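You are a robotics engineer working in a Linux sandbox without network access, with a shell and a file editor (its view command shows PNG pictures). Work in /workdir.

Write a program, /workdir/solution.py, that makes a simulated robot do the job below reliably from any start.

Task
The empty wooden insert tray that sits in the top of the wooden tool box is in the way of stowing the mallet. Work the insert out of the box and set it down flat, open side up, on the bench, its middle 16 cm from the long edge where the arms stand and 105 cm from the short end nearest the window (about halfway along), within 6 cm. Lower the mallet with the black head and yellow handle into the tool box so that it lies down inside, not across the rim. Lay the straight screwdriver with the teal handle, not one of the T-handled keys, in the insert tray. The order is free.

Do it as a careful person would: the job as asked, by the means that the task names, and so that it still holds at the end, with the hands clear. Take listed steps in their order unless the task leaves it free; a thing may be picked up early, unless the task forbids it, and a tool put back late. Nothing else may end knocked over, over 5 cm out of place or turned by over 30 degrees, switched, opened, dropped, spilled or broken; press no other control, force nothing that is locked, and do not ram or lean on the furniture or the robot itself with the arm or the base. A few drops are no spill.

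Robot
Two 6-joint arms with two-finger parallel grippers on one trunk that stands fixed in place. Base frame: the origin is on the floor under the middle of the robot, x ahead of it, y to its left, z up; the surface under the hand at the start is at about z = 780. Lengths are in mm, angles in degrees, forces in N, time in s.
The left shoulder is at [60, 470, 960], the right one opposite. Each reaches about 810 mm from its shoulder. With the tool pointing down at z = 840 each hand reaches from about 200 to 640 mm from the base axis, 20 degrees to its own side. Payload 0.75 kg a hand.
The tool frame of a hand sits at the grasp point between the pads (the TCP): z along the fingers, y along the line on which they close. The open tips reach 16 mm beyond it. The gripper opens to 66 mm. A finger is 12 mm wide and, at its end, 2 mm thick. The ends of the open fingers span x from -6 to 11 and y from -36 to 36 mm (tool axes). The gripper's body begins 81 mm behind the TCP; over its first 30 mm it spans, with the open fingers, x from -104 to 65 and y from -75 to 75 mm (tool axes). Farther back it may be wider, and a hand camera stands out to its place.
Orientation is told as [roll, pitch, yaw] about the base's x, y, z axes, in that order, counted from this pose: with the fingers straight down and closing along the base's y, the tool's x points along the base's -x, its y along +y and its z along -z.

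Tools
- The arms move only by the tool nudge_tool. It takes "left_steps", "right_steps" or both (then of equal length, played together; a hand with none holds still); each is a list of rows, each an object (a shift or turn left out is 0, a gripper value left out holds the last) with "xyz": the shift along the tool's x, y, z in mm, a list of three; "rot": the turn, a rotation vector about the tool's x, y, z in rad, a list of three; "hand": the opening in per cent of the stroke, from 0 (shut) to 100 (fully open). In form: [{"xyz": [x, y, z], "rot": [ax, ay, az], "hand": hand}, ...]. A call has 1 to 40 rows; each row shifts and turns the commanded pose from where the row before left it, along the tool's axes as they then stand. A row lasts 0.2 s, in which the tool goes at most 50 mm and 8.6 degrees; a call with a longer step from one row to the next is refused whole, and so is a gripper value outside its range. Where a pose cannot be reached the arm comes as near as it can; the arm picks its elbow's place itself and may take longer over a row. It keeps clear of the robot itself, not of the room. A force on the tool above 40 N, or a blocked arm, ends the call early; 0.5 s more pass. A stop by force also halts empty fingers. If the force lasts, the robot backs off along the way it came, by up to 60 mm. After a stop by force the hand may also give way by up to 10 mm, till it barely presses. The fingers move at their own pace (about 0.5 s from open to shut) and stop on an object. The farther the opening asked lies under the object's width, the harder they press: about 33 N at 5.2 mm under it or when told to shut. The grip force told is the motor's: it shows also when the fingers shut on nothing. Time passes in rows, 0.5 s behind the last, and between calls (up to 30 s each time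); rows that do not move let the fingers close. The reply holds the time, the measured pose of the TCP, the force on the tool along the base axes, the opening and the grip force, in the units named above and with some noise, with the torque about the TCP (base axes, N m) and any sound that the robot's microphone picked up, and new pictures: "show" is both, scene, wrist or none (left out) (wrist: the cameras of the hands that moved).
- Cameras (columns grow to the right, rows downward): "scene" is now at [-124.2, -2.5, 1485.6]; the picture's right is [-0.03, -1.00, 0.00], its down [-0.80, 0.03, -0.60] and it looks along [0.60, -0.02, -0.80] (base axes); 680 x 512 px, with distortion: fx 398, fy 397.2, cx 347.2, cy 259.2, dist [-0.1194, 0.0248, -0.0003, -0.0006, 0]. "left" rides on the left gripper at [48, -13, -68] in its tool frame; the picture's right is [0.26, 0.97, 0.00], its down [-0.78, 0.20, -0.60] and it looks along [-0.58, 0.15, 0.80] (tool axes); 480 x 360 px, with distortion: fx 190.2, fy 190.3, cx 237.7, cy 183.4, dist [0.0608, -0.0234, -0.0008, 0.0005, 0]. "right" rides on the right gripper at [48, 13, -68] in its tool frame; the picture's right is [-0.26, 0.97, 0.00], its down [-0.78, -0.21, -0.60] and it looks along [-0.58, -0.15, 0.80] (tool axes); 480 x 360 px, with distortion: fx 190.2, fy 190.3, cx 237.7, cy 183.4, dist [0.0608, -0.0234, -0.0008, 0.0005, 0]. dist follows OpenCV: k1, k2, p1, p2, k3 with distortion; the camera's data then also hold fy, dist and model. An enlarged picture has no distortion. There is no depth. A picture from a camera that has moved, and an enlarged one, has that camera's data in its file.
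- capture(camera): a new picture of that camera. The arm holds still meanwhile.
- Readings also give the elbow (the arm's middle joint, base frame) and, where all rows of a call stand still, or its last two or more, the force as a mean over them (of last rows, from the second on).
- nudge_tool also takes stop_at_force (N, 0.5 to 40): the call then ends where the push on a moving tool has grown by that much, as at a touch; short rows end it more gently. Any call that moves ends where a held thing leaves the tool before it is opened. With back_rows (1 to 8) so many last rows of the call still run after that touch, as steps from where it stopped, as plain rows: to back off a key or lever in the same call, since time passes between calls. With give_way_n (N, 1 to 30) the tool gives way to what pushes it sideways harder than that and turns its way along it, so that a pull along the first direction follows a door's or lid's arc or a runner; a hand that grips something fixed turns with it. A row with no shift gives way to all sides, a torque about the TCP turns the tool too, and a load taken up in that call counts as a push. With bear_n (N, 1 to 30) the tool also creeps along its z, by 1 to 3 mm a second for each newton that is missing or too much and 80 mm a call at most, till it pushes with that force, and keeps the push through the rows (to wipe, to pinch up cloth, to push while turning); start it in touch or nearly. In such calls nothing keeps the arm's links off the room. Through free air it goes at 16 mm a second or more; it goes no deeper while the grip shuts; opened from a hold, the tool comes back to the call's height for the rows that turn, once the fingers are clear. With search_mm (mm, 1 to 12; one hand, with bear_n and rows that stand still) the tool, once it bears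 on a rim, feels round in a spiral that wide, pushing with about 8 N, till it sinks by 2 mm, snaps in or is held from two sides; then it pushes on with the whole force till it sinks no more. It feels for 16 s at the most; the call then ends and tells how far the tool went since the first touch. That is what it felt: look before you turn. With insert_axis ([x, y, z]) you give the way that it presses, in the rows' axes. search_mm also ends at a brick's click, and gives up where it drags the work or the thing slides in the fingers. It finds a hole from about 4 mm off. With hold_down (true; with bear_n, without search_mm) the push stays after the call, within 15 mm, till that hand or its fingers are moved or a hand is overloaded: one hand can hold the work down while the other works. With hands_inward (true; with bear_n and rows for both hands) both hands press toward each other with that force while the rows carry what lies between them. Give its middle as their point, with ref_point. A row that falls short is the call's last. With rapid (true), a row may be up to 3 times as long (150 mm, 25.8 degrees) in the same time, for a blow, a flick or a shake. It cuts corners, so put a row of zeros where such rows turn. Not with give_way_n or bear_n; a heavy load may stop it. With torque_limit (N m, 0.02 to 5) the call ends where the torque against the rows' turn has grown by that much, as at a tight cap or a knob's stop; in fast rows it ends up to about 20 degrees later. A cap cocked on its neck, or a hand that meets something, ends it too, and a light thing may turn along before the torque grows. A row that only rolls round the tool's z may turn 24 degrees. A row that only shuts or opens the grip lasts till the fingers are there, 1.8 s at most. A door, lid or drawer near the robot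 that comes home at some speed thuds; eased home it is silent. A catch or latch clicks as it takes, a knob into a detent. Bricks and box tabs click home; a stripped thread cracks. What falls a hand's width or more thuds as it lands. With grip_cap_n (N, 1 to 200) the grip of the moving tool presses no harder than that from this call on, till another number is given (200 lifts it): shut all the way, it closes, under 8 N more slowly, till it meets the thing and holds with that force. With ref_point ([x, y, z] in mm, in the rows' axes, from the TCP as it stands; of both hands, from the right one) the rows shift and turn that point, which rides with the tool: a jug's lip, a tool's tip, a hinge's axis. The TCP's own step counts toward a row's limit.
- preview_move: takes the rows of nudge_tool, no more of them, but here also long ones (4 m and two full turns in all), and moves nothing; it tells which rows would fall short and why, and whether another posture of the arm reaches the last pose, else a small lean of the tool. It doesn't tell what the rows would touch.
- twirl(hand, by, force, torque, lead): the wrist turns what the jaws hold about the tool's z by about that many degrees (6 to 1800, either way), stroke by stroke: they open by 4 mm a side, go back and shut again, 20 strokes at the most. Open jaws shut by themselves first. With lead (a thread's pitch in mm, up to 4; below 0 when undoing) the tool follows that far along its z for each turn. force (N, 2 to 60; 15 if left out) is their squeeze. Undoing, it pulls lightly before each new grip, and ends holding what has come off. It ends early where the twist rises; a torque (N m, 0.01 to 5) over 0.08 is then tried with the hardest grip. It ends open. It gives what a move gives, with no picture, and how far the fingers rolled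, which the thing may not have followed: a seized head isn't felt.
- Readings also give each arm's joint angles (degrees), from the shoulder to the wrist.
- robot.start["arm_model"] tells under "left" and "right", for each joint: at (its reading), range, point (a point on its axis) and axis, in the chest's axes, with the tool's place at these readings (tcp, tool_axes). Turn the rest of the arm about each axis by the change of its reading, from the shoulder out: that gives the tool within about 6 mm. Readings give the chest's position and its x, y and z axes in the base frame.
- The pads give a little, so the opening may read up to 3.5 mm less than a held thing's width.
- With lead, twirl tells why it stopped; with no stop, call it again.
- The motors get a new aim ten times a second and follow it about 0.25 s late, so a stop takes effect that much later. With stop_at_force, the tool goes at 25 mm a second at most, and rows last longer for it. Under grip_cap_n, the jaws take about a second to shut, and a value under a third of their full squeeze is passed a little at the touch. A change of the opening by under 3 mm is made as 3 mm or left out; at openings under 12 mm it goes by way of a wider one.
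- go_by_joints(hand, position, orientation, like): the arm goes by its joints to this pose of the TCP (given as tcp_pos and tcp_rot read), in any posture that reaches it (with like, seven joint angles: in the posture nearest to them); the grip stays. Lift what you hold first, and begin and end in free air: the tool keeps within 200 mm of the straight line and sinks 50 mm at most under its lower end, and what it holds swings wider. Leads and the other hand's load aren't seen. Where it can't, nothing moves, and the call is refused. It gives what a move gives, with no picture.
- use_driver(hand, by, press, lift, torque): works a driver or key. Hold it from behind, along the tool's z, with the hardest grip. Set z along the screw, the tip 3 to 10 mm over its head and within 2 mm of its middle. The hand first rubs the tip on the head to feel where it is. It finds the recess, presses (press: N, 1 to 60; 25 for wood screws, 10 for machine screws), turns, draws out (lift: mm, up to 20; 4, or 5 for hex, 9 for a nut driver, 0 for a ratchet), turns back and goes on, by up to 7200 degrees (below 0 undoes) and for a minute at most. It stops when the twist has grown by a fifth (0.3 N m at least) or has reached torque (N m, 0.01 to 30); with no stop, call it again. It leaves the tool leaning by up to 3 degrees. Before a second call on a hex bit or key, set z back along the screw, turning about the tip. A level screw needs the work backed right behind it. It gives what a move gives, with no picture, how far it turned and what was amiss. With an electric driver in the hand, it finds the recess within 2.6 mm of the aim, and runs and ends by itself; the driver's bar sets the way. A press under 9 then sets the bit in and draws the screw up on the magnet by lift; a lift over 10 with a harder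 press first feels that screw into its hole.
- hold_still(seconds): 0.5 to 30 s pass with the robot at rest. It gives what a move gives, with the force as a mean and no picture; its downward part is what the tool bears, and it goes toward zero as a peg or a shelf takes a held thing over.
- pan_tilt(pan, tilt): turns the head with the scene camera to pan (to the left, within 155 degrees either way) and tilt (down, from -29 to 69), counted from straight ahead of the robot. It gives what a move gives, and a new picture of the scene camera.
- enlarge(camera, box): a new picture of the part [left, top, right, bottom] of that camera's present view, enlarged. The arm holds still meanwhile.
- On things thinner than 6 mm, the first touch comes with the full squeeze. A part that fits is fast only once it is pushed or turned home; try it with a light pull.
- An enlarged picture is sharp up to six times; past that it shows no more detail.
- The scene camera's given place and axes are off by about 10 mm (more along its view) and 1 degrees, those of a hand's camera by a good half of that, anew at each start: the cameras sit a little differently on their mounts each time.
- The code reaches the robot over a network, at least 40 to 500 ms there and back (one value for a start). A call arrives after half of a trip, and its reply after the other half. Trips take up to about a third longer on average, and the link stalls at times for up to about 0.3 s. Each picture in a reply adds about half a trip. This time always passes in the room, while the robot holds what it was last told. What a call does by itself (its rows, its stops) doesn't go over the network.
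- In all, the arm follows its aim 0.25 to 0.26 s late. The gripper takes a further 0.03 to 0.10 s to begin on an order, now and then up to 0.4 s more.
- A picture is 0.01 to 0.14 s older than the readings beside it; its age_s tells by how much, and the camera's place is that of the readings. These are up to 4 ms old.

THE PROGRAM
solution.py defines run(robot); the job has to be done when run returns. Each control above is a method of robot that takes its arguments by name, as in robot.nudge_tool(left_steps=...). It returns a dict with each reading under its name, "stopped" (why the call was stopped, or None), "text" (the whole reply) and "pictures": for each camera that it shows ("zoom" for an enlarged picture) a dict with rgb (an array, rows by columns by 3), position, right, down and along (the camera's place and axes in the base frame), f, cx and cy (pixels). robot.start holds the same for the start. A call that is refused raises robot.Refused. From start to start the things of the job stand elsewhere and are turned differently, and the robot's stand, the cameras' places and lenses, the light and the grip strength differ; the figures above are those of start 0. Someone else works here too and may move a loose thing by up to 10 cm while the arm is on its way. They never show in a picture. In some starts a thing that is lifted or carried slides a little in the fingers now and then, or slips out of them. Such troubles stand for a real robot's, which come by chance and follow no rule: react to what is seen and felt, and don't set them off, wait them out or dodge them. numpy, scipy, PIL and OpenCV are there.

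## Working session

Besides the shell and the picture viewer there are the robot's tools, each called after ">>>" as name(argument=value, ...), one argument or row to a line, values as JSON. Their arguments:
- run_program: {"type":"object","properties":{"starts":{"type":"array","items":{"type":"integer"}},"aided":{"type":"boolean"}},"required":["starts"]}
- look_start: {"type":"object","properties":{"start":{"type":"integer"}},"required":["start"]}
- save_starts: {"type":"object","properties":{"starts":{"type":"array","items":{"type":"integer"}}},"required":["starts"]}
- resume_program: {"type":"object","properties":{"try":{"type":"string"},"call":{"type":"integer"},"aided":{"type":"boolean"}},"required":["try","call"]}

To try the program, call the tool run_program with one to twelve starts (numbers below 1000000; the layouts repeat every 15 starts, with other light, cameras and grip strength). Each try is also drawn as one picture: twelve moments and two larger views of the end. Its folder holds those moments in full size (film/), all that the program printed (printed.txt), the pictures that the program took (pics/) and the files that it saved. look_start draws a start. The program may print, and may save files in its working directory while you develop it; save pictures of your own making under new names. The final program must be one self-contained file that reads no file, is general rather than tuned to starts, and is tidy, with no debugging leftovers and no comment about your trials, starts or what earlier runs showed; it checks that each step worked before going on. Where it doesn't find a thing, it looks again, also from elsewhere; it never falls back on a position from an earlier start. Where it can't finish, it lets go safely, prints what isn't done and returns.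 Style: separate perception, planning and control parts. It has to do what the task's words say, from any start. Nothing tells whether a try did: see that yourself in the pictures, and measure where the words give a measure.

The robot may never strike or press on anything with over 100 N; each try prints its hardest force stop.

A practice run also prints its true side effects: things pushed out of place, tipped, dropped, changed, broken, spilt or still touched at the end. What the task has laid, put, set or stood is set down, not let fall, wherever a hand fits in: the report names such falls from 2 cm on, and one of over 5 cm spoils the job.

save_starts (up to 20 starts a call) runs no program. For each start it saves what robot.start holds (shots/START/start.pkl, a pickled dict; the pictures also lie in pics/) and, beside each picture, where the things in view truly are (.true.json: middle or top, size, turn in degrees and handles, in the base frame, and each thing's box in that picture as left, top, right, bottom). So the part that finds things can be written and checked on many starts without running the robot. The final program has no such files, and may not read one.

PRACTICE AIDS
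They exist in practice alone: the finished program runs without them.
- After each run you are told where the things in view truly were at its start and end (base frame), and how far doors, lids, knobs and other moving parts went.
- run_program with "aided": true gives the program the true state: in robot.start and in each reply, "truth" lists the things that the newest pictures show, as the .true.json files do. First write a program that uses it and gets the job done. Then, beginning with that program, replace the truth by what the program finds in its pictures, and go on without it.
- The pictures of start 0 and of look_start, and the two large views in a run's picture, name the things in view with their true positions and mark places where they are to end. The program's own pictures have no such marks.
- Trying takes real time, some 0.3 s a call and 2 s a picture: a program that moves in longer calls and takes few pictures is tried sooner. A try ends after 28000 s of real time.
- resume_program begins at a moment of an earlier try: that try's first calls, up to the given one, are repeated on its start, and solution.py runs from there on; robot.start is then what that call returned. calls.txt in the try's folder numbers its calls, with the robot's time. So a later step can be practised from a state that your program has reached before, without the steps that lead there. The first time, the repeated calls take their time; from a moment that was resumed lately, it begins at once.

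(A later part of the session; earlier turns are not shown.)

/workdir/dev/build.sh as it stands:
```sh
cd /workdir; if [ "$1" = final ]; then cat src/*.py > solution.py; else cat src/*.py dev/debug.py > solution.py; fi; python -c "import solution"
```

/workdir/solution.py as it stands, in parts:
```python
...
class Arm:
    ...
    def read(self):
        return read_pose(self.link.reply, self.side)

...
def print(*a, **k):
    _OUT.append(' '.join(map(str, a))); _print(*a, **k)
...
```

```bash
cd /workdir && cat src/30_camera.py src/32_cases.py
```

```text
# ----------------------------------------------------------------------------
# Perception: pictures and edge fitting
# ----------------------------------------------------------------------------

GOOD_FIT = 0.55
PIECE_SHARES = np.linspace(0.08, 0.92, 7)


def told_pose(picture):
    axes = np.column_stack([picture["right"], picture["down"], picture["along"]])
    return Pose(picture["position"], Rotation.from_matrix(axes).as_matrix())


class View:
    """A picture with its lens, the pose of its camera and the robot's parts that hide things in it."""

    def __init__(self, picture, pose, screens=()):
        self.rgb = np.ascontiguousarray(picture["rgb"])
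        self.pose = pose
        self.focal = np.array([picture["f"], picture.get("fy", picture["f"])], float)
        self.centre = np.array([picture["cx"], picture["cy"]], float)
        self.dist = np.array(picture.get("dist", np.zeros(5)), float)
        self.size = np.array(self.rgb.shape[1::-1])
        self.screens = placed(screens, pose.inverse())
        self.shade = np.log(cv2.GaussianBlur(self.rgb.astype(np.float32), (0, 0), 0.7) + 12.0)

    @cached_property
    def paints(self):
        """How yellow, how dark and how teal each pixel is, in steps that the eye would just call clear."""
        r, g, b = self.shade.transpose(2, 0, 1)
        yellow = np.maximum(g - b - 1.3 * np.abs(r - g), 0)
        teal = np.maximum(g - r - 1.5 * np.maximum(b - g, 0) - np.maximum(g - b - 0.1, 0), 0)
        return np.dstack([yellow / 0.1, -(r + g + b) / 0.9, teal / 0.1]).astype(np.float32)

    def pixels(self, q):
        """Pixels of points given in the camera's frame."""
        n = q[..., :2] / np.maximum(q[..., 2:], 1e-3)
        r2 = np.minimum((n ** 2).sum(-1, keepdims=True), 2.8)
        k1, k2, p1, p2, _ = self.dist
        x, y = np.clip(n[..., :1], -2, 2), np.clip(n[..., 1:], -2, 2)
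        skew = np.concatenate([2 * p1 * x * y + p2 * (r2 + 2 * x * x), p1 * (r2 + 2 * y * y) + 2 * p2 * x * y], -1)
        return (n * (1 + k1 * r2 + k2 * r2 ** 2) + skew) * self.focal + self.centre

    def project(self, points):
        return self.pixels(self.pose.local(points))

    def scale(self, points):
        """Pixels per mm at the points."""
        return self.focal[0] / np.maximum(self.pose.local(points)[..., 2], 1e-3)

    def rays(self, pixels):
        """Rays through the pixels, in the camera's frame and of depth one."""
        n = (pixels - self.centre) / self.focal
        ones = np.ones(n.shape[:-1] + (1,))
        for _ in range(6):
            n = n + (pixels - self.pixels(np.concatenate([n, ones], -1))) / self.focal
        return np.concatenate([n, ones], -1)

    def on_level(self, pixels, z):
        """Where the rays through the pixels meet a level plane."""
        rays = self.rays(np.asarray(pixels, float)) @ self.pose.R.T
        return self.pose.p + rays * (z - self.pose.p[2]) / np.minimum(rays[..., 2:], -1e-3)

    def obstacles(self, blocks):
        return self.screens + placed(blocks, self.pose.inverse())

    def shows(self, points, blocks=(), border=3):
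        """Whether points lie in the picture with neither the robot nor the blocks before them."""
        q = self.pose.local(points)
        uv = self.pixels(q)
        inside = (q[..., 2] > 10) & (uv >= border).all(-1) & (uv <= self.size - 1 - border).all(-1)
        return inside & (first_entry(self.obstacles(blocks), np.zeros(3), q) >= 1)

    def clarity(self, points, blocks):
        """From 0 to 1, how well small things at the points could be made out."""
        return self.shows(points, blocks, 25) * np.minimum(1, 300 / np.linalg.norm(points - self.pose.p, axis=1)) ** 3

    def sight(self, blocks, step=3):
        """For each pixel, the depth at which the robot or one of the blocks begins; zero at the border."""
        grid = np.dstack(np.meshgrid(*(np.arange(0, n, step) + step // 2 for n in self.size))).astype(float)
        depth = np.minimum(first_entry(self.obstacles(blocks), np.zeros(3), self.rays(grid)), 1e4).astype(np.float32)
        depth = cv2.resize(depth, None, fx=step, fy=step, interpolation=cv2.INTER_NEAREST)
        depth = cv2.erode(depth[:self.size[1], :self.size[0]], np.ones((3, 3), np.uint8))
        depth[[0, -1]], depth[:, [0, -1]] = 0, 0
        return depth

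    def within(self, sight, q, uv):
        """Whether points, given in the camera's frame and as pixels, lie before what bounds the sight."""
        at = np.clip(uv + 0.5, 0, self.size - 1).astype(int)
        return (q[..., 2] > 10) & (q[..., 2] < sight[at[..., 1], at[..., 0]])

    def sample(self, image, uv):
        flat = np.clip(uv, -1e4, 1e4).reshape(-1, uv.shape[-2], 2).astype(np.float32)
        out = cv2.remap(image, flat[..., 0], flat[..., 1], cv2.INTER_LINEAR, borderMode=cv2.BORDER_REPLICATE)
        return out.reshape(uv.shape[:-1] + image.shape[2:])


def edge_pieces(edges, length):
    """Cuts edges into pieces, each given by seven points along it."""
    pieces = []
    for a, b in np.array(edges, float):
        count = max(1, round(np.linalg.norm(b - a) / length))
        shares = (np.arange(count)[:, None] + PIECE_SHARES) / count
        pieces.append(a + shares[..., None] * (b - a))
    return np.concatenate(pieces)


def edge_candidates(view, uv, normals, reach, keep=7):
    """Offsets and strengths of the colour steps that run parallel to each projected piece."""
    offsets = np.arange(-reach, reach + 0.25, 0.5)
    strips = view.sample(view.shade, uv[:, :, None] + offsets[:, None] * normals[:, None, None])
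    slopes = np.gradient(strips, 0.5, axis=2)
    profile = np.linalg.norm(np.median(slopes, axis=1), axis=-1) / np.sqrt(3)
    inner = profile[:, 1:-1]
    peaks = np.where((inner >= profile[:, :-2]) & (inner > profile[:, 2:]), inner, 0.0)
    best = np.argsort(-peaks, axis=1)[:, :keep]
    left, top, right = (np.take_along_axis(profile, best + i, 1) for i in range(3))
    place = offsets[best + 1] + 0.25 * (left - right) / np.minimum(left - 2 * top + right, -1e-9)
    height = np.take_along_axis(peaks, best, 1)
    return np.where(height > 0, place, 1e3), height ** 2 / (height ** 2 + 0.035 ** 2)


def piece_normals(uv):
    return unit(uv[:, -1] - uv[:, 0]) @ np.array([[0, 1.0], [-1, 0]])


def edge_support(view, pieces):
    """From 0 to 1, how clear an edge lies right on each piece."""
    uv = view.project(pieces)
    place, strength = edge_candidates(view, uv, piece_normals(uv), 4, 3)
    return (strength * np.exp(-0.5 * (place / 1.2) ** 2)).max(axis=1)


def fit_edges(measures, sigma, starts=150):
    """Finds the parameters, zero beforehand give or take sigma, that lay model edges onto picture edges.

    measures holds (view, locate) pairs; locate(parameters) gives the visible pieces in the camera's frame.
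    Returns the parameters, the share of the pieces that found an edge, and the parameters' covariance.
    """
    sigma = np.asarray(sigma, float)
    size = len(sigma)
    rng = np.random.default_rng(0)
    best = np.zeros(size)
    for widths, count in (((8, 6, 4, 3, 2.5, 2, 1.5, 1.5), starts), ((3, 2.5, 2, 1.5, 1.2, 1.2), starts // 4), ((1.2, 1.0, 1.0, 1.0), 1)):
        parts = []
        for view, locate in measures:
            uv = view.pixels(locate(best * sigma))
            normals = piece_normals(uv)
            moved = [view.pixels(locate((best + 0.02 * e) * sigma)[:, 3]) - uv[:, 3] for e in np.eye(size)]
            slope = np.einsum("kmi,mi->mk", np.array(moved), normals) / 0.02
            spread = np.median(np.linalg.norm(slope, axis=1))
            reach = int(np.clip(3 * spread + 5, 8, 70)) if count == starts else 10
            parts.append((slope, *edge_candidates(view, uv, normals, reach, 12)))
        slope, place, strength = (np.concatenate(part) for part in zip(*parts))
        scatter = 1.0 if count == starts else min(1.0, 3.0 / np.median(np.linalg.norm(slope, axis=1)))
        steps = rng.normal(size=(count, size)) * scatter
        steps[0] = 0
        for width in widths:
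            miss = place - (steps @ slope.T)[..., None]
            pull = strength * np.exp(-0.5 * (miss / width) ** 2)
            pick = pull.argmax(axis=2)[..., None]
            support = np.take_along_axis(pull, pick, 2)[..., 0]
            weight = support / max(width, 1.0) ** 2
            normal = np.einsum("nm,mi,mj->nij", weight, slope, slope, optimize=True) + np.eye(size)
            right = (weight * np.take_along_axis(miss, pick, 2)[..., 0]) @ slope - (best + steps)
            steps = steps + np.linalg.solve(normal, right[..., None])[..., 0]
        winner = np.argmax(support.sum(axis=1) - 0.25 * ((best + steps) ** 2).sum(axis=1))
        best = best + steps[winner]
    return best * sigma, float(support[winner].mean()), np.linalg.inv(normal[winner]) * np.outer(sigma, sigma)


def visible_pieces(view, pieces, pose, blocks):
    """The pieces of a thing's edges that show in a view; blocks are what may hide them."""
    points = pose.apply(pieces)
    uv = view.project(points)
    seen = view.shows(points, [block.grown(-0.4) for block in blocks]).all(axis=1)
    return pieces[seen & (np.linalg.norm(uv[:, -1] - uv[:, 0], axis=1) > 4)]


class Joinery:
    """The edges of a thing that is made of blocks."""

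    def __init__(self, edges, length, blocks):
        self.pieces, self.blocks = edge_pieces(edges, length), blocks

    def shown(self, view, pose, others):
        return visible_pieces(view, self.pieces, pose, others + placed(self.blocks, pose))


class Turnery:
    """The outline of a thing that is made of turned parts."""

    PIECE_PIXELS = 14

    def __init__(self, parts):
        self.parts = parts

    @staticmethod
    def outline(part, camera, step):
        """A part's outline as a camera sees it, in pieces that each span the angle step (rad)."""
        q = camera.local(part.mesh)
        q = q[(q[:, 2] > 15) & (np.abs(q[:, :2]).max(axis=1) < 2.5 * q[:, 2])]
        if len(q) < 3:
            return np.zeros((0, 7, 3))
        flat = np.c_[q[:, :2], np.ones(len(q))] / q[:, 2:]
        ring = cv2.convexHull(flat[:, :2].astype(np.float32), returnPoints=False)[:, 0]
        ring = flat[np.r_[ring, ring[0]]]
        along = np.r_[0, np.cumsum(np.linalg.norm(np.diff(ring[:, :2], axis=0), axis=1))]
        count = max(6, int(along[-1] / step))
        at = (np.arange(count)[:, None] + PIECE_SHARES) * along[-1] / count
        u, v, w = (np.interp(at, along, column) for column in ring.T)
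        return camera.apply(np.stack([u / w, v / w, 1 / w], axis=-1))

    def shown(self, view, pose, others):
        camera = pose.inverse() @ view.pose
        pieces = np.concatenate([self.outline(part, camera, self.PIECE_PIXELS / view.focal[0]) for part in self.parts])
        pieces = visible_pieces(view, pieces, pose, others)
        for part in self.parts:
            pieces = pieces[~part.hides(camera.p, pieces[:, ::3].reshape(-1, 3)).reshape(-1, 3).any(axis=1)]
        return pieces


def fit_shape(views, shape, others, guess, sigma, pivot=None, starts=150):
    """Fits a thing's edges; sigma tells how far it may be shifted and turned about the pivot, else its own frame.

    Returns the pose and the share of the edges that were found, which is None if too little is in sight.
    """
    sigma = np.array(sigma, float)
    free = np.eye(6)[sigma > 0]
    pivot, score = pivot or guess, None
    offset = pivot.inverse() @ guess
    for scale in (1.0, 0.35, 0.15):
        shown = [(view, offset.apply(shape.shown(view, pivot @ offset, others))) for view in views]
        if sum(len(seen) for _, seen in shown) < 10:
            return pivot @ offset, None
        measures = [(view, lambda x, frame=view.pose.inverse() @ pivot, p=seen: (frame @ Pose.small(x @ free)).apply(p))
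                    for view, seen in shown if len(seen)]
        x, score, _ = fit_edges(measures, sigma[sigma > 0] * scale, starts)
        pivot = pivot @ Pose.small(x @ free)
    return pivot @ offset, score


def best_fit(fits, least=GOOD_FIT):
    """The pose of the best of some fits, if it is good."""
    pose, score = max(fits, key=lambda fit: fit[1] or 0.0, default=(None, None))
    return pose if score and score > least else None


# ----------------------------------------------------------------------------
# Perception: the bench, the box and the tray
# ----------------------------------------------------------------------------

BOX, TRAY = Joinery(BOX_EDGES, 40, BOX_BLOCKS), Joinery(TRAY_EDGES, 30, TRAY_BLOCKS)
BENCH = Joinery(BENCH_SIDES + BENCH_ENDS, 50, BENCH_BLOCKS)
INSIDE_PIECES = edge_pieces(BOX_INSIDE_EDGES, 25)
GROUND = [BENCH_BLOCK, STAND_BLOCKS[0]]
WORK_MIDDLE, WORK_RADIUS = np.array([450.0, 0.0]), 620.0


def find_rectangles(views, z, half, blocks, middle, radius, yaws, step, count):
    """The likeliest places (x, y, yaw) of a level rectangle whose middle is within radius of the given one."""
    n = int((radius + np.hypot(*half)) / step) + 2
    ticks = np.arange(-n, n + 1) * step
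    points = np.dstack([*np.meshgrid(middle[0] + ticks, middle[1] + ticks), np.full((len(ticks),) * 2, z)])
    tensor, cover = np.zeros(points.shape, np.float32), np.zeros(points.shape[:2], np.float32)
    for view in views:
        q = view.pose.local(points)
        uv = view.pixels(q)
        seen = cv2.erode(view.within(view.sight(blocks), q, uv).astype(np.float32), np.ones((3, 3), np.uint8))
        flat = view.sample(view.shade, uv)
        gx, gy = (cv2.Sobel(flat, cv2.CV_32F, *order, scale=0.125) for order in ((1, 0), (0, 1)))
        tensor += np.dstack([(gx * gx).mean(-1), (gx * gy).mean(-1), (gy * gy).mean(-1)]) * seen[..., None]
        cover += seen
    tensor /= np.maximum(cover, 1)[..., None]
    hx, hy = (int(round(h / step)) for h in half)
    found = []
    for yaw in yaws:
        c, s = np.cos(np.radians(yaw)), np.sin(np.radians(yaw))
        across_x, across_y = (tensor @ np.float32(w) for w in ((c * c, 2 * c * s, s * s), (s * s, -2 * c * s, c * c)))
        lean = (across_x - across_y) / (across_x + across_y + 0.04 ** 2)
        lean = cv2.warpAffine(lean, cv2.getRotationMatrix2D((n, n), float(yaw), 1), lean.shape)
        ends = cv2.dilate(cv2.boxFilter(lean, -1, (1, 2 * hy + 1), normalize=False), np.ones((1, 3), np.uint8))
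        sides = cv2.dilate(cv2.boxFilter(-lean, -1, (2 * hx + 1, 1), normalize=False), np.ones((3, 1), np.uint8))
        score = sum(np.roll(ends, k * hx, 1) + np.roll(sides, k * hy, 0) for k in (-1, 1))
        score[np.hypot(*np.meshgrid(ticks, ticks)) > radius] = -np.inf
        for _ in range(count):
            row, column = np.unravel_index(score.argmax(), score.shape)
            found.append((score[row, column], *(middle + turn(UP, yaw)[:2, :2] @ ticks[[column, row]]), yaw))
            score[max(row - 2, 0):row + 3, max(column - 2, 0):column + 3] = -np.inf
    best = []
    for _, x, y, yaw in sorted(found, reverse=True):
        if all(np.hypot(x - u, y - v) > 2.5 * step or abs(wrap(yaw - w, 180)) > 6 for u, v, w in best):
            best.append((x, y, yaw))
    return best[:count]


def edge_clarity(views, edges, pose, others):
    """From 0 to 1, how clearly some edges show, and how much of them."""
    shown = [(view, pose.apply(visible_pieces(view, edge_pieces(edges, 50), pose, others))) for view in views]
    found = [edge_support(view, pieces) for view, pieces in shown if len(pieces)]
    return sum(map(np.sum, found)) / (sum(map(len, found)) + 8)


def find_bench(views, box, others):
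    """The bench's frame, given that its near edge runs between the robot's stand and the box."""
    half = np.array(BENCH_SIZE) / 2
    middle = np.array([half[0] + box.p[0] - BOX_HALF[0], 0.0])
    fits = []
    for x, y, yaw in find_rectangles(views, BENCH_Z, half, others, middle, 600.0, np.arange(-8, 8.1, 1), 8.0, 12):
        corner = Pose.flat(x, y, BENCH_Z, yaw) @ Pose((*-half, 0))
        if corner.local((STAND_FRONT, 0, 0))[0] < 50 and corner.local(box.p)[0] > BOX_HALF[0] - 40:
            pose, _ = fit_shape(views, BENCH, others, corner, (10, 10, 0, 0, 0, 0.7))
            fits.append((pose, np.prod([edge_clarity(views, edges, pose, others) for edges in (BENCH_SIDES, BENCH_ENDS)]) ** 0.5))
    return best_fit(fits, 0.4)


def box_guesses(views):
    rim = np.array(BOX_HALF) - BOX_WALL / 2
    found = find_rectangles(views, BENCH_Z + BOX_HEIGHT, rim, [], WORK_MIDDLE, WORK_RADIUS, np.arange(-90, 90, 3), 6.0, 6)
    return [Pose.flat(x, y, BENCH_Z, yaw) for x, y, yaw in found]


def tray_guesses(views, others):
    rim = np.array(TRAY_HALF) - TRAY_WALL / 2
    found = find_rectangles(views, BENCH_Z + TRAY_HEIGHT, rim, others, WORK_MIDDLE, WORK_RADIUS, np.arange(-90, 90, 4), 5.0, 8)
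    return [Pose.flat(x, y, BENCH_Z, yaw) for x, y, yaw in found]


def seated_tray(box, along):
    return box @ Pose((0, along, LEDGE_TOP))


def find_seated_tray(views, box):
    """Slides the tray along the ledges to where it best explains what shows inside the box; None if it is empty."""
    travel = BOX_INNER[1] - TRAY_HALF[1]
    options = [seated_tray(box, along) for along in np.linspace(-travel, travel, 61)] + [None]
    ends = TRAY.pieces[np.abs(TRAY.pieces[:, 0, 1] - TRAY.pieces[:, -1, 1]) < 1]
    walls = placed(BOX_BLOCKS, box)

    def evidence(tray):
        blocks = walls + (placed(TRAY_BLOCKS, tray) if tray else [])
        total = 0.0
        for view, (pose, pieces) in itertools.product(views, [(box, INSIDE_PIECES)] + ([(tray, ends)] if tray else [])):
            seen = visible_pieces(view, pieces, pose, blocks)
            total += (edge_support(view, pose.apply(seen)) - 0.45).sum() if len(seen) else 0.0
        return total

    return max(options, key=evidence)


def supports(box):
    """What a falling tray may land on."""
    return placed(BOX_BLOCKS, box) + GROUND


def resting_trays(blocks, fell, count=8000):
    """Positions and turns in which the tray could come to rest on some blocks after a fall from a pose.

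    Each is let down at a chance place and leant till it lies as low as it can there.
    """
    rng = np.random.default_rng(0)
    spread = rng.choice([0.15, 0.5, 1.0], (count, 1))
    positions = fell.p + rng.normal(0, (50, 55, 0), (count, 3)) * spread ** [1, 0.5, 1]
    spins = Rotation.from_rotvec((np.radians(fell.yaw) + rng.normal(0, 0.2, (count, 1)) * spread) * UP)
    leans = rng.uniform(-1.7, 1.7, (count, 1)) * rng.choice([0, 1], (count, 1)) * (1, 0, 0)
    hull = np.concatenate([edge_pieces(outline(*TRAY_HALF, 0), 42).reshape(-1, 3), TRAY_CORNERS])
    ticks, sky = np.arange(-400, 401, 2.0), BENCH_Z + BOX_HEIGHT + 10
    grid = np.dstack([*np.meshgrid(fell.p[0] + ticks, fell.p[1] + ticks, indexing="ij"), np.full((len(ticks),) * 2, sky)])
    tops = sky - first_entry(blocks, grid, -UP)

    def let_down(leans):
        turns = (Rotation.from_rotvec(leans) * spins).as_matrix()
        points = hull @ turns.transpose(0, 2, 1) + positions[:, None]
        x, y = np.clip((points - grid[0, 0])[..., :2] / 2 + 0.5, 0, len(ticks) - 1).astype(int).transpose(2, 0, 1)
        return (tops[x, y] - points[..., 2]).max(axis=1) + TRAY_HEIGHT / 3 * turns[:, 2, 2], turns

    lowest = let_down(leans)[0]
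    for index, step in enumerate(np.geomspace(0.1, 0.01, 50)):
        trial = leans + np.outer(rng.normal(0, step, count), np.eye(3)[index % 2])
        heights = let_down(trial)[0]
        leans, lowest = np.where((heights < lowest)[:, None], trial, leans), np.minimum(heights, lowest)
    turns = let_down(leans)[1]
    return positions + np.outer(lowest - TRAY_HEIGHT / 3 * turns[:, 2, 2], UP), turns


def unexplained(view, box):
    """A mask of the pixels that do not lie on an edge of the empty box."""
    mask = np.ones(view.rgb.shape[:2], np.float32)
    lines = view.project(box.apply(visible_pieces(view, BOX.pieces, box, placed(BOX_BLOCKS, box))))
    return cv2.polylines(mask, list(lines.round().astype(np.int32)), False, 0.0, 3)


def fallen_tray_guesses(views, box, others, fell, count=14):
    """Different poses whose edges show best, of a tray that fell from a pose."""
    positions, turns = resting_trays(supports(box), fell)
    ends, scores = TRAY.pieces[::2, 2:5:2].reshape(-1, 3), 0.0
    for view in views:
        gx, gy = (cv2.Sobel(view.shade, cv2.CV_32F, *order, scale=0.125) for order in ((1, 0), (0, 1)))
        tensor = np.dstack([(gx * gx).mean(-1), (gx * gy).mean(-1), (gy * gy).mean(-1)])
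        mask = unexplained(view, box)
        tensor = cv2.GaussianBlur(tensor * mask[..., None], (0, 0), 3.5 * view.focal[0] / max(view.pose.gap(fell)[0], 200.0))
        q = view.pose.local(ends @ turns.transpose(0, 2, 1) + positions[:, None])
        uv = view.pixels(q)
        (tx, ty), uv, q = unit(uv[:, 1::2] - uv[:, ::2] + 1e-6).transpose(2, 0, 1), uv[:, ::2], q[:, ::2]
        xx, xy, yy = view.sample(tensor, uv).transpose(2, 0, 1)
        lean = ((ty * ty - tx * tx) * (xx - yy) - 4 * tx * ty * xy) / (xx + yy + 0.025 ** 2)
        eyes = (view.pose.p - positions)[:, None] @ turns
        seen = first_entry([block.grown(-0.4) for block in TRAY_BLOCKS], eyes, ends[::2] - eyes) >= 1
        scores = scores + ((lean - 0.25) * seen * view.within(view.sight(others), q, uv)).sum(axis=1)
    guesses = []
    for index in np.argsort(-scores)[:400]:
        pose = Pose(positions[index], turns[index])
        if len(guesses) < count and all(pose.gap(other) @ np.array([1, 2]) > 28 for other in guesses):
            guesses.append(pose)
    return guesses


def tray_evidence(views, tray, box, others):
    """How much speaks for the tray at a pose, by the edges that the box does not account for."""
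    if min(block.distance(tray.apply(TRAY.pieces)).min() for block in supports(box)) < -8:
        return -np.inf
    shown = [(view, tray.apply(TRAY.shown(view, tray, others))) for view in views]
    return sum((edge_support(view, pieces) - GOOD_FIT) @ view.sample(unexplained(view, box), view.project(pieces)).mean(axis=1)
               for view, pieces in shown if len(pieces))


def find_fallen_tray(views, box, others, fell, level_poses, known):
    """The best of some level poses and of all in which the tray may lie aslant, or None; known is its former pose, or None."""
    options = [(pose, tray_evidence(views, pose, box, others) + 3) for pose in level_poses]
    for guess in fallen_tray_guesses(views, box, others, fell) + ([known] if known else []):
        pose, _ = fit_shape(views, TRAY, others, guess, (8, 6, 5, 3, 3, 2.5))
        options.append((pose, tray_evidence(views, pose, box, others) - 0.2 * sum(guess.gap(pose))))
    return best_fit(options, 4.0)
```

```bash
cd /workdir && cat src/34_tools.py; echo; 
```

```text
# ----------------------------------------------------------------------------
# Perception: the mallet and the screwdriver
# ----------------------------------------------------------------------------

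YELLOW, DARK, TEAL = range(3)
TOOL_AREA = ((STAND_FRONT, 920.0), (-760.0, 760.0))


class Silhouette:
    """Spots along the outline of a thing made of painted rods, where its paint should stand out from what is beside it.

    Each rod is (start, end, radius, paint, the ends that stand free).
    """

    def __init__(self, rods):
        rows = []
        for start, end, radius, paint, free_ends in rods:
            start, end = np.array(start, float), np.array(end, float)
            axis, count = unit(end - start), max(1, round(np.linalg.norm(end - start) / 12))
            for share, side, gap in itertools.product((np.arange(count) + 0.5) / count, (-1, 1), (0.25, 0.7)):
                rows.append((*(start + share * (end - start)), *axis, side * radius, 0, side, 0, gap * radius, paint))
            for (way, point), side, gap in itertools.product(((-1, start), (1, end)), (-0.4, 0.4), (0.3, 0.7, 1.3)):
                bulge = way * radius * (way in free_ends)
                rows.append((*point, *axis, side * radius, bulge, 0, way, gap * min(radius, 12), paint))
        rows = np.array(rows)
        self.centres, self.axes, self.paint = rows[:, :3], rows[:, 3:6], rows[:, 11].astype(int)
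        self.side, self.bulge, self.out_side, self.out_along, self.gap = rows[:, 6:11].T[..., None]

    def contrasts(self, view, sight, positions, turns):
        """For each pose and spot, how well the paint stands out (-1 to 1), and whether the spot is in sight."""
        turns = (view.pose.R.T @ turns).transpose(0, 2, 1)
        centres, axes = self.centres @ turns + view.pose.local(positions)[:, None], self.axes @ turns
        rays = unit(centres)
        across = np.cross(axes, rays)
        sine = np.linalg.norm(across, axis=-1, keepdims=True) + 1e-6
        across /= sine
        slant = np.minimum(np.sqrt(np.maximum(1 - sine ** 2, 0)) / sine, 1.5)
        edge = centres + self.side * across + self.bulge * slant * axes
        outward = (self.out_side * across + self.out_along * axes) * np.maximum(self.gap, 1.5 * centres[..., 2:] / view.focal[0])
        values, seen = [], True
        for q in (edge - outward, edge + outward):
            uv = view.pixels(q)
            seen = seen & view.within(sight, q, uv)
            values.append(view.sample(view.paints, uv)[:, np.arange(len(self.paint)), self.paint])
        step = values[0] - values[1]
        return step / (0.8 + np.abs(step)), seen

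    def scores(self, sights, positions, turns):
        """From 0 to 1, how well the thing shows at each pose in some (view, sight) pairs."""
        total, count = 0.0, 0.25 * len(self.paint)
        for view, sight in sights:
            contrast, seen = self.contrasts(view, sight, positions, turns)
            total, count = total + (contrast * seen).sum(axis=1), count + seen.sum(axis=1)
        return total / count

    def fit(self, sights, frame, offset, sigma, penalty=lambda positions, turns: 0.0, rounds=6, count=160):
        """Shifts and turns the frame along its own axes, by about sigma, till the thing at that offset shows best."""
        def worth(steps):
            turns = frame.R @ Rotation.from_rotvec(np.radians((steps * sigma)[:, 3:])).as_matrix()
            positions, turns = frame.apply((steps * sigma)[:, :3]) + turns @ offset.p, turns @ offset.R
            return self.scores(sights, positions, turns) - penalty(positions, turns)

        rng = np.random.default_rng(0)
        sigma = np.array(sigma, float)
        mean, spread = np.zeros(6), np.diag((sigma > 0) * 1.0)
        for _ in range(rounds):
            steps = mean + rng.normal(size=(count, 6)) @ spread.T * (sigma > 0)
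            steps[0] = mean
            best = steps[np.argsort(0.003 * (steps ** 2).sum(axis=1) - worth(steps))[:count // 8]]
            mean, spread = best.mean(axis=0), 1.2 * np.linalg.cholesky(np.cov(best.T) + 1e-3 * np.eye(6))
        return frame @ Pose.small(mean * sigma) @ offset, float(worth(mean[None])[0])


def along_x(part, paint, free_ends=()):
    return (part[0], 0, 0), (part[1], 0, 0), part[2], paint, free_ends


class ToolFinder:
    """Finds a tool that lies level: roughly by the paint of its handle, then exactly by its outline."""

    CLEAR_PAINT = 0.28

    def __init__(self, rods, parts, lying, lookalikes):
        self.whole, self.handle, self.lying = Silhouette(rods), Silhouette(rods[:1]), lying
        self.shape, self.lookalikes = Turnery(parts), lookalikes
        start, end, self.radius, self.paint, _ = rods[0]
        self.span = start[0], end[0]
        self.middle = Pose((np.mean(self.span), 0, 0))

    def seeds(self, view, sight, z, count=30):
        """Points on a level, a handle's width apart, that are richest in the handle's paint."""
        xs, ys = np.meshgrid(np.arange(*TOOL_AREA[0], 3.0), np.arange(*TOOL_AREA[1], 3.0))
        points = np.dstack([xs, ys, np.full_like(xs, z)])
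        q = view.pose.local(points)
        uv = view.pixels(q)
        paint = np.tanh(0.4 * view.sample(view.paints, uv)[..., self.paint]) * view.within(sight, q, uv)
        rich = cv2.GaussianBlur(paint, (0, 0), self.radius / 6) - cv2.GaussianBlur(paint, (0, 0), self.radius / 1.2)
        seeds = []
        while len(seeds) < count and rich.max() > 0.06:
            row, column = np.unravel_index(rich.argmax(), rich.shape)
            seeds.append(points[row, column])
            cv2.circle(rich, (int(column), int(row)), 11, 0.0, -1)
        return np.reshape(seeds, (-1, 3))

    def handles(self, sights, floor):
        """For each point that may lie on the handle: how well that shows, the point and the way in which the handle runs."""
        level, yaws = self.lying(0, 0, 0, floor), np.arange(0, 180, 6.0)
        spins = np.array([turn(UP, yaw) @ level.R for yaw in yaws])
        for seed in np.concatenate([self.seeds(*pair, (level @ self.middle).p[2]) for pair in sights]):
            scores = self.handle.scores(sights, seed - spins @ self.middle.p, spins)
            yield scores.max(), seed, yaws[scores.argmax()]

    def guesses(self, sights, floor):
        """Rough poses, the likeliest first."""
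        options = []
        for _, seed, yaw in self.handles(sights, floor):
            poses = [self.lying(*(seed - direction(way) * along)[:2], way, floor)
                     for way in (yaw, yaw + 180) for along in np.arange(*self.span, 8.0)]
            scores = self.whole.scores(sights, np.array([p.p for p in poses]), np.array([p.R for p in poses]))
            options.append((scores.max(), poses[scores.argmax()]))
        return [pose for score, pose in sorted(options, key=lambda option: -option[0]) if score > 0.1]

    def refit(self, sights, pose, floor, spread=6.0):
        pose = self.lying(*pose.p[:2], pose.yaw, floor)
        frame = Pose.flat(*(pose @ self.middle).p, pose.yaw)
        return self.whole.fit(sights, frame, frame.inverse() @ pose, (1.5 * spread, spread, 0, 0, 0, 0.7 * spread))

    def search(self, sights, floor):
        """Different (pose, score) pairs, the best first, enough to hold the tool besides its lookalikes."""
        found = []
        for guess in self.guesses(sights, floor):
            if len(found) <= self.lookalikes and all((guess @ self.middle).gap(pose @ self.middle)[0] > 30 for pose, _ in found):
                found.append(self.refit(sights, guess, floor))
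        return sorted(found, key=lambda fit: -fit[1])

    def confirm(self, sights, others, guess, sigma, pivot):
        """Fits the outline in the view that shows most of it; returns the pose, and how well outline and paint show."""
        view, sight = max(sights, key=lambda pair: len(self.shape.shown(pair[0], guess, others)))
        pose, edges = fit_shape([view], self.shape, others, guess, sigma, pivot, 200)
        paint = self.whole.scores([(view, sight)], pose.p[None], pose.R[None])[0]
        return pose, (edges or 0.0) * float(np.clip(paint / self.CLEAR_PAINT, 0, 1))


MALLET_FINDER = ToolFinder([along_x(SHAFT, YELLOW), along_x(GRIP, DARK), along_x(CAP, YELLOW, (1,)),
                            ((0, -HEAD_HALF, 0), (0, HEAD_HALF, 0), HEAD_RADIUS, DARK, (-1, 1))], MALLET_PARTS, lying_mallet, 2)
DRIVER_FINDER = ToolFinder([along_x(HANDLE, TEAL, (-1, 1))], DRIVER_PARTS, lying_driver, 6)
FINDERS = {"mallet": MALLET_FINDER, "screwdriver": DRIVER_FINDER}


def unrest(blocks, positions, turns):
    """For poses of the mallet, how far its head and its handle are from both resting on some blocks."""
    centres = MALLET_BALLS[:, :3] @ turns.transpose(0, 2, 1) + positions[:, None]
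    gaps = np.min([block.distance(centres) for block in blocks], axis=0) - MALLET_BALLS[:, 3]
    return np.abs(gaps[:, :3].min(axis=1)) + np.abs(gaps[:, 3:].min(axis=1))


def fallen_mallet_guesses(view, sight, blocks, count=12000):
    """Poses of a mallet that rests on the blocks in any way, the likeliest first.

    Its handle is swung in the plane in which the view shows it.
    """
    finder, sights, rng, fits = MALLET_FINDER, [(view, sight)], np.random.default_rng(0), []
    handles = [handle for rise in (0, 80, 160) for handle in finder.handles(sights, BENCH_Z + rise)]
    for _, seed, yaw in sorted(handles, key=lambda handle: -handle[0])[:8]:
        ray, along = unit(seed - view.pose.p), direction(yaw)
        normal = unit(np.cross(ray, along))
        swings = Rotation.from_euler("ZX", rng.uniform(-np.pi, np.pi, (count, 2))).as_matrix()
        turns = np.column_stack([along, np.cross(normal, along), normal]) @ swings
        positions = seed + ray / ray[2] * rng.uniform(-50, 50, (count, 1)) - turns[..., 0] * rng.uniform(*SHAFT[:2], (count, 1))
        resting = np.argsort(unrest(blocks, positions, turns))[:count // 12]
        best = resting[finder.whole.scores(sights, positions[resting], turns[resting]).argmax()]
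        fits.append(finder.whole.fit(sights, Pose(positions[best], turns[best]) @ finder.middle, finder.middle.inverse(),
                                     (12, 12, 12, 20, 6, 6), lambda *poses: 0.004 * unrest(blocks, *poses), 10))
    return [pose for pose, score in sorted(fits, key=lambda fit: -fit[1]) if score > 0.1]


def find_fallen_mallet(sights, others, likely):
    """The best of some likely poses and of all in which the mallet may rest aslant, or None."""
    blocks, fits = others + GROUND, []
    for guess in likely + fallen_mallet_guesses(*sights[0], blocks)[:5]:
        pose, edges = MALLET_FINDER.confirm(sights, others, guess, (5, 5, 5, 6, 3, 3), guess @ MALLET_FINDER.middle)
        at = pose.p[None], pose.R[None]
        score = edges + MALLET_FINDER.whole.scores(sights, *at)[0] - 0.004 * unrest(blocks, *at)[0] + 0.08 * (guess in likely)
        if len(MALLET_FINDER.shape.shown(sights[0][0], pose, others)) > 20:
            fits.append((pose @ Pose(R=turn([1, 0, 0], 180 * (not -45 < mallet_roll(pose) < 135))), score))
    return best_fit(fits, 0.92)


def blade_scores(view, sight, positions, turns):
    """From 0 to 1, how clearly a thin rod shows on each stretch of the blade and not past its tip; -1 where it is hidden."""
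    line = np.outer(np.r_[np.linspace(BLADE[0] + 3, BLADE[1] - 10, 36), BLADE[1] + np.linspace(10, 28, 9)], (1, 0, 0))
    q = view.pose.local(line @ turns.transpose(0, 2, 1) + positions[:, None])
    aside = unit(np.cross(q[:, -1:] - q[:, :1], q)) * np.maximum(BLADE[2] + 1.5, 2.0 * q[..., 2:] / view.focal[0])
    left, middle, right = (view.sample(view.shade, view.pixels(q + side * aside)).mean(axis=-1).reshape(-1, 5, 9)
                           for side in (-1, 0, 1))
    one, other = np.median(middle - left, axis=2), np.median(middle - right, axis=2)
    ridge = np.minimum(np.abs(one), np.abs(other)) * (one * other > 0)
    seen = view.within(sight, q, view.pixels(q)).reshape(-1, 5, 9).all(axis=2)
    weakest = np.maximum(np.where(seen, ridge, 1.0)[:, :4].min(axis=1) - (ridge * seen)[:, 4], 0)
    return np.where(seen[:, :4].sum(axis=1) >= 3, weakest / (weakest + 0.05), -1.0)


def with_blade(sights, handle):
    """The pose near a handle's at which handle and blade together show best, and the blade's score there."""
    poses = [handle @ Pose.flat(0, aside, 0, swing) for aside in np.arange(-4, 4.1, 1.0) for swing in np.arange(-20, 20.1, 0.8)]
    positions, turns = np.array([pose.p for pose in poses]), np.array([pose.R for pose in poses])
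    blades = np.max([blade_scores(*pair, positions, turns) for pair in sights], axis=0)
    best = np.argmax(DRIVER_FINDER.whole.scores(sights, positions, turns) + 0.5 * np.maximum(blades, 0))
    return poses[best], float(blades[best])


def weigh_screwdriver(sights, others, handle, known):
    """The screwdriver's pose if a handle is its own, and how much speaks for that; known is its former pose, or None."""
    paint, ways = DRIVER_FINDER.whole.scores(sights, handle.p[None], handle.R[None])[0], []
    for way in (0, 180):
        guess, blade = with_blade(sights, handle @ Pose.flat(0, 0, 0, way))
        pose, edges = DRIVER_FINDER.confirm(sights, others, guess, (5, 3, 0, 0, 0, 2.5), guess @ Pose((30, 0, 0)))
        distance, angle = guess.gap(known) if known else (np.inf, np.inf)
        alike, hidden = distance < 130 and angle < 45, blade < 0
        rank = (edges or 0.6) + 0.5 * (0.25 if hidden else blade) + 0.15 * alike
        evidence = paint + 0.7 * max(blade - 0.55, 0) + 0.14 * (distance + angle < 35 and (hidden or blade > 0.25))
        ways.append((rank, hidden and not alike, pose if edges else guess, evidence))
    _, _, pose, evidence = max(ways, key=lambda way: way[0])
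    return pose, None if all(way[1] for way in ways) else evidence
```

```bash
cd /workdir && cat src/36_observer.py; python -m pyflakes src/../solution.py 2>&1 | head
```

```text
# ----------------------------------------------------------------------------
# Perception: keeping the scene and the cameras' errors up to date
# ----------------------------------------------------------------------------

HEAD_ERROR = (10, 10, 20, 1, 1, 1)
MOUNT_ERROR = (4, 4, 4, 0.5, 0.5, 0.5)
HAND_ERROR, HAND_DRIFT = (8, 8, 8, 3, 3, 3), (3, 3, 3, 1.5, 1.5, 1.5)
LYING_DRIFT = (6, 6, 0, 0, 0, 2)
FAINT_PAINT, CLEAR_MALLET, SURE_MALLET, CLEAR_DRIVER = 0.22, 0.48, 0.65, 0.59
TELLING_SCALE = 0.55  # pixels per mm


class Observer:
    """Turns the robot's replies into views, and views into the poses of the things."""

    def __init__(self, models, scene):
        self.models, self.scene = models, scene
        self.head_error = Pose()

    def view(self, reply, camera):
        screens = list(STAND_BLOCKS)
        for side, model in self.models.items():
            screens += model.fingers(reply) + (model.links(reply) if side != camera else [])
        picture = reply["pictures"][camera]
        if camera == "scene":
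            return View(picture, told_pose(picture) @ self.head_error, screens)
        return View(picture, self.models[camera].tool(reply) @ self.models[camera].camera, screens)

    def enlarged(self, view, picture):
        """The view of an enlarged part of a view of the head's camera."""
        told = view.pose @ self.head_error.inverse()
        return View(picture, view.pose @ told.inverse() @ told_pose(picture), placed(view.screens, view.pose))

    def landmarks(self, view, held=()):
        """The edges of the box and the tray that show in a view."""
        blocks = self.scene.blocks() + list(held)
        return np.concatenate([visible_pieces(view, self.scene.poses[name].apply(pieces), Pose(), blocks)
                               for name, pieces in (("box", BOX.pieces), ("tray", TRAY.pieces)) if name in self.scene.poses])

    def calibrate_mount(self, side, replies):
        """Finds where a hand's camera sits by its pictures of the fingers."""
        model = self.models[side]
        measures = [(self.view(reply, side),
                     lambda x, p=edge_pieces(finger_edges(side, model.opening(reply)), 8): model.camera.led(Pose.small(x)).local(p))
                    for reply in replies]
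        x, score, _ = fit_edges(measures, MOUNT_ERROR, 300)
        if score > GOOD_FIT:
            model.camera = model.camera.led(Pose.small(x))

    def calibrate_hand(self, side, reply, sigma=HAND_DRIFT, held=()):
        """Finds where a hand truly is by what its camera sees of the box and the tray; tells whether it could."""
        model, view = self.models[side], self.view(reply, side)
        tool, pieces = model.tool(reply), self.landmarks(view, held)
        if len(pieces) < 12:
            return False
        x, score, _ = fit_edges([(view, lambda x: (tool @ Pose.small(x) @ model.camera).local(pieces))], sigma, 400)
        if score > GOOD_FIT:
            model.correct(reply, tool @ Pose.small(x))
        return score > GOOD_FIT

    def calibrate_head(self, reply, box_sigma):
        """Fits the error of the head's camera along with the box's pose; returns how well the edges fit."""
        view, box = self.view(reply, "scene"), self.scene.poses["box"]
        pieces = box.local(self.landmarks(view))
        if len(pieces) < 30:
            return 0.0

        def moved(x):
            return box @ Pose.flat(x[6], x[7], 0, x[8])

        x, score, _ = fit_edges([(view, lambda x: (view.pose @ Pose.small(x)).local(moved(x).apply(pieces)))],
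                                (*HEAD_ERROR, *box_sigma), 400)
        self.head_error = self.head_error @ Pose.small(x)
        self.scene.move("box", moved(x))
        return score

    def calibrate(self, reply, start):
        """Finds the box in a reply's head picture, and by it the errors of that camera and of the hands."""
        trials = []
        for guess in box_guesses([self.view(reply, "scene")]):
            self.head_error, self.scene.poses = Pose(), {"box": guess}
            trials.append((self.calibrate_head(reply, (15, 15, 2)), self.head_error, self.scene.poses))
        score, self.head_error, self.scene.poses = max(trials, key=lambda trial: trial[0])
        if score < 0.45:
            self.head_error, self.scene.poses = Pose(), {}
            return False
        self.locate_tray([self.view(reply, "scene")])
        self.calibrate_head(reply, (5, 5, 0.5))
        offsets = [self.models[side].tool(start).p - read_pose(start, side).p
                   for side in SIDES if self.calibrate_hand(side, start, HAND_ERROR)]
        if offsets:
            shift = np.sum(offsets, axis=0) / (len(offsets) + 0.2) * [1, 1, 0]
            self.scene.move("box", self.scene.poses["box"].shifted(-shift))
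            self.calibrate_head(reply, (0.1, 0.1, 0.5))
            for model in self.models.values():
                model.offset = np.zeros(3)
                self.calibrate_hand(model.side, start, HAND_DRIFT)
        return True

    def locate(self, name, views, held=()):
        """Brings a thing's pose up to date; tells whether it was seen. Held blocks may hide parts of it."""
        method = {"box": self.locate_box, "tray": self.locate_tray, "mallet": self.locate_mallet,
                  "screwdriver": self.locate_screwdriver}[name]
        return method(views, list(held))

    def locate_box(self, views, held=()):
        def fit(guess, sigma):
            self.scene.move("box", guess)
            return fit_shape(views, BOX, self.scene.blocks("box") + list(held), guess, sigma)

        known = self.scene.poses["box"]
        box = best_fit([fit(known, LYING_DRIFT)], 0.62) or best_fit(
            [fit(guess, (12, 12, 0, 0, 0, 2)) for guess in [known] + box_guesses(views)], 0.5)
        self.scene.move("box", box or known)
        return box is not None

    def locate_tray(self, views, held=()):
        box, others = self.scene.poses["box"], self.scene.blocks("tray") + list(held)
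        known = self.scene.poses.get("tray")

        def fit(guesses, sigma=LYING_DRIFT, least=GOOD_FIT):
            return best_fit([fit_shape(views, TRAY, others, guess, sigma) for guess in guesses if guess], least)

        def level_poses():
            yield fit([known]) if known and known.tilt < 0.5 and not self.scene.tray_at_box else None
            yield fit([find_seated_tray(views, box)], (1, 3, 0, 0, 0, 0.4), 0.45)
            yield fit([guess for guess in tray_guesses(views, others) if not self.scene.holds("box", guess.p, 90)])

        if "tray" in self.scene.fallen:
            tray = find_fallen_tray(views, box, others, self.scene.fallen["tray"], list(filter(None, level_poses())), known)
        else:
            tray = next(filter(None, level_poses()), None)
        if tray:
            self.scene.poses["tray"] = tray
        return tray is not None

    def sights(self, name, views, held=()):
        blocks = [block.grown(1.5) for block in self.scene.blocks(name) + list(held)]
        return [(view, view.sight(blocks)) for view in views]

    def candidates(self, name, sights):
        """Different poses that a tool may have by its paint, each on the floor under it, the likeliest first."""
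        finder, found = FINDERS[name], []
        rough = [self.scene.poses[name]] if name in self.scene.poses else []
        for floor in [BENCH_Z] + ([self.scene.poses["tray"].p[2] + TRAY_WALL] if self.scene.tray_seated else []):
            rough += [pose for pose, _ in finder.search(sights, floor)]
        fits = [finder.refit(sights, pose, self.scene.floor_under((pose @ finder.middle).p), 4.0) for pose in rough]
        for pose, score in sorted(fits, key=lambda fit: -fit[1]):
            if score > FAINT_PAINT and all(sum(pose.gap(other)) > 25 for other in found):
                found.append(pose)
        return found

    def suspects(self, name, view):
        """The middles of the handles of what might be a tool in a view."""
        sights = self.sights(name, [view])
        poses = self.candidates(name, sights)
        if name == "mallet" and name in self.scene.fallen:
            poses = fallen_mallet_guesses(*sights[0], self.scene.blocks(name) + GROUND)[:1] + poses
        return [(pose @ FINDERS[name].middle).p for pose in poses]

    def fit_mallet(self, views, held, sigma, pivot=None):
        """The mallet's pose, or None if it doesn't show. A flat one is free by sigma about the pivot, or else its middle."""
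        sights, others = self.sights("mallet", views, held), self.scene.blocks("mallet") + list(held)

        def confirm(guess):
            return MALLET_FINDER.confirm(sights, others, guess, sigma, Pose(pivot or (guess @ MALLET_FINDER.middle).p))

        guesses = ([self.scene.poses["mallet"]] if "mallet" in self.scene.poses else []) + self.candidates("mallet", sights)[:3]
        if "mallet" in self.scene.fallen:
            mallet = find_fallen_mallet(sights, others, guesses)
            if mallet is None or aslant(mallet):
                return mallet
            guesses = [lying_mallet(*mallet.p[:2], mallet.yaw, self.scene.floor_under(mallet.p))]
        rough = best_fit([confirm(guess) for guess in guesses], 0.3)
        least = SURE_MALLET if self.scene.lies_in("mallet", "box") else CLEAR_MALLET
        return rough and best_fit([confirm(rough @ Pose((along, 0, 0))) for along in (0, -12, 12)], least)

    def locate_mallet(self, views, held=()):
        mallet = self.fit_mallet(views, held, LYING_DRIFT)
        if mallet:
            self.scene.poses["mallet"] = mallet
        return mallet is not None

    def locate_by_hand(self, name, side, reply):
        """Finds a tool with a hand's camera alone. What keeps the mallet from lying flat on the bench is that hand's error."""
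        view, tool = self.view(reply, side), self.models[side].tool(reply)
        if name != "mallet":
            return self.locate(name, [view])
        mallet = self.fit_mallet([view], (), HAND_ERROR, tuple(tool.p))
        if mallet and not self.scene.holds("box", mallet.p, BOX_WALL) and not (name in self.scene.fallen and aslant(mallet)):
            level = lying_mallet(0, 0, mallet.yaw)
            motion = Pose(tool.p, level.R @ mallet.R.T) @ Pose(-tool.p)
            motion = motion.shifted(UP * (level.p[2] - motion.apply(mallet.p)[2]))
            distance, angle = tool.gap(motion @ tool)
            if distance > 25 or angle > 12:
                return False
            self.models[side].correct(reply, motion @ tool)
            mallet = motion @ mallet
        if mallet:
            self.scene.poses["mallet"] = mallet
        return mallet is not None

    def locate_screwdriver(self, views, held=()):
        """Tells the screwdriver from the keys by its handle's outline, seen from near, and by the blade in line with it."""
        sights, others = self.sights("screwdriver", views, held), self.scene.blocks("screwdriver") + list(held)
        known = self.scene.poses.get("screwdriver")
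        driver = best_fit([weigh_screwdriver(sights, others, handle, known) for handle in self.candidates("screwdriver", sights)
                           if max(view.scale(handle.p) for view in views) > TELLING_SCALE], CLEAR_DRIVER)
        if driver:
            self.scene.poses["screwdriver"] = driver
        return driver is not None

    def held_tray(self, views, tool, held):
        """Where the held tray is in the tool frame, starting from where it is thought to be."""
        fit = fit_shape(views, TRAY, self.scene.blocks("tray"), tool @ held, (6, 4, 6, 3, 4, 1.5), starts=300)
        return tool.inverse() @ (best_fit([fit], 0.45) or tool @ held)

    def held_tool(self, name, views, tool, held):
        """Where a held tool is in the tool frame, and the hand's true pose, by views from the head and from that hand.

        A tool can slide between the pads and swing about the line on which they close. The hand's camera
        tells how it may lie; the head's camera decides between these, and shows the hand's error.
        """
        finder, others, before = FINDERS[name], self.scene.blocks(name), tool @ held
        pinch = Pose(before.apply(held.inverse().p * [1, 0, 0]), tool.R)
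        sights, shaft = self.sights(name, views[:1]), Pose(tool.p, before.R)

        def surprise(start, end):
            distance, angle = pinch.gap(end @ start.inverse() @ pinch)
            return 0.006 * distance + 0.004 * angle

        fits = [fit_shape(views[1:], finder.shape, others, before, (2, 1, 2, 2, 1.5, 1.5), pinch)]
        for swing, slide in itertools.product(range(-30, 31, 10), (0, -12, 12)):
            guess = pinch @ Pose(R=turn([0, 1, 0], swing)) @ pinch.inverse() @ before @ Pose((slide, 0, 0))
            fits.append(fit_shape(views[1:], finder.shape, others, guess, (5, 0.7, 3, 2, 3, 1), pinch, 100))
        fits = [(pose, score - surprise(before, pose)) for pose, score in fits if score] + [(before, 0.45)]
        options = []
        for pose, score in fits[:1] + sorted(fits, key=lambda fit: -fit[1]):
            if len(options) < 4 and all(sum(pose.gap(option[1])) > 8 for option in options):
                seen, clarity = finder.confirm(sights, others, pose, (5, 5, 5, 0, 2, 3), shaft)
                clarity = clarity - surprise(pose, seen)
                options.append((score + max(clarity, 0.3) + 0.1 * (not options), pose, seen if clarity > 0.5 else pose))
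        _, pose, seen = max(options, key=lambda option: option[0])
        return tool.inverse() @ pose, seen @ pose.inverse() @ tool
python3.13: No module named pyflakes
```

```bash
cd /workdir && sh dev/build.sh final && cat > dev/unused.py <<'EOF'
import ast, re, collections
src = open('/workdir/solution.py').read()
tree = ast.parse(src)
words = collections.Counter(re.findall(r'[A-Za-z_][A-Za-z_0-9]*', '\n'.join(ast.unparse(n) for n in tree.body)))
defs = set()
for n in ast.walk(tree):
    if isinstance(n, (ast.FunctionDef, ast.ClassDef)): defs.add(n.name)
    if isinstance(n, ast.Name) and isinstance(n.ctx, ast.Store): defs.add(n.id)
    if isinstance(n, ast.Attribute) and isinstance(n.ctx, ast.Store): defs.add(n.attr)
    if isinstance(n, ast.alias): defs.add(n.asname or n.name)
print('once:', sorted(d for d in defs if words[d] < 2))
for f in ast.walk(tree):
    if isinstance(f, ast.FunctionDef):
        loads = {n.id for n in ast.walk(f) if isinstance(n, ast.Name) and isinstance(n.ctx, ast.Load)}
        stores = {n.id for n in ast.walk(f) if isinstance(n, ast.Name) and isinstance(n.ctx, ast.Store)} | {a.arg for a in f.args.args}
        u = stores - loads - {'_', 'self'}
        if u: print(f.name, u)
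L = src.split('\n')
print(len(L), 'lines; widths:', collections.Counter(min(len(l) // 5 * 5, 140) for l in L if len(l) > 120))
for i, l in enumerate(L):
    if len(l) > 130: print(i + 1, len(l))
EOF
python dev/unused.py; grep -n "#" solution.py | grep -v "# ---" | cut -c1-170
```

```text
once: ['__matmul__', '__repr__', 'on_level']
2472 lines; widths: Counter({125: 32, 120: 17, 130: 9, 135: 2})
610 138
1171 132
1599 131
1714 134
1838 133
2127 133
2138 132
2401 135
2465 134
21:# Geometry
69:        return Pose(self.R @ other.p + self.p, 1.5 * R - 0.5 * R @ R.T @ R)  # keeps rounding errors from growing
209:# What the things look like (mm, each in its own frame)
212:# Bench: origin at the corner of its top from which the task measures, x across it, y along it.
216:BENCH_BLOCK = Block((-2000, -2000, BENCH_Z - 100), (2000, 2000, BENCH_Z))  # all of its level, in the base frame
240:# Mallet: origin in the middle of the head, x along the handle. Handle parts are (from, to, radius).
254:# Screwdriver: origin in the middle of the handle, x toward the tip.
350:# What the robot looks like (its hand in the tool frame, its stand in the base frame)
468:# Perception: pictures and edge fitting
716:# Perception: the bench, the box and the tray
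903:# Perception: the mallet and the screwdriver
1129:# Perception: keeping the scene and the cameras' errors up to date
1137:TELLING_SCALE = 0.55  # pixels per mm
1373:# Planning: reach, clearance and routes
1376:AMPLE_REACH, LIFTING_REACH = 75.0, 125.0  # reach to spare, in general and for lifting the mallet
1459:    MOST_TURN = 160.0  # on one leg, so that the sense of the turn is beyond doubt
1541:# Planning: how to take each thing and where to put it
1547:WORK_WIDTH = 1120.0  # the stretch of the bench before the robot over which the hands move
1548:BALANCE = 54.0  # along the mallet's handle
1549:LANE, HANDY_AHEAD = 250.0, 80.0  # the mallet lies handy in a lane along the box's end, a little beyond the box's middle
1600:        twist = abs(tray.R @ direction(90 * side + 90) @ UP)  # of the tray's weight across the narrow pads
1924:# Control
1947:SHOULDER_PLAY, ELBOW_PLAY = 0.0018, 0.55  # degrees that friction holds back: per mm of reach, and in all
2069:# The job
2104:    # Looking
2201:    # Moving
2218:    # Taking
2264:    # Carrying and setting down
2389:    # Deciding
```

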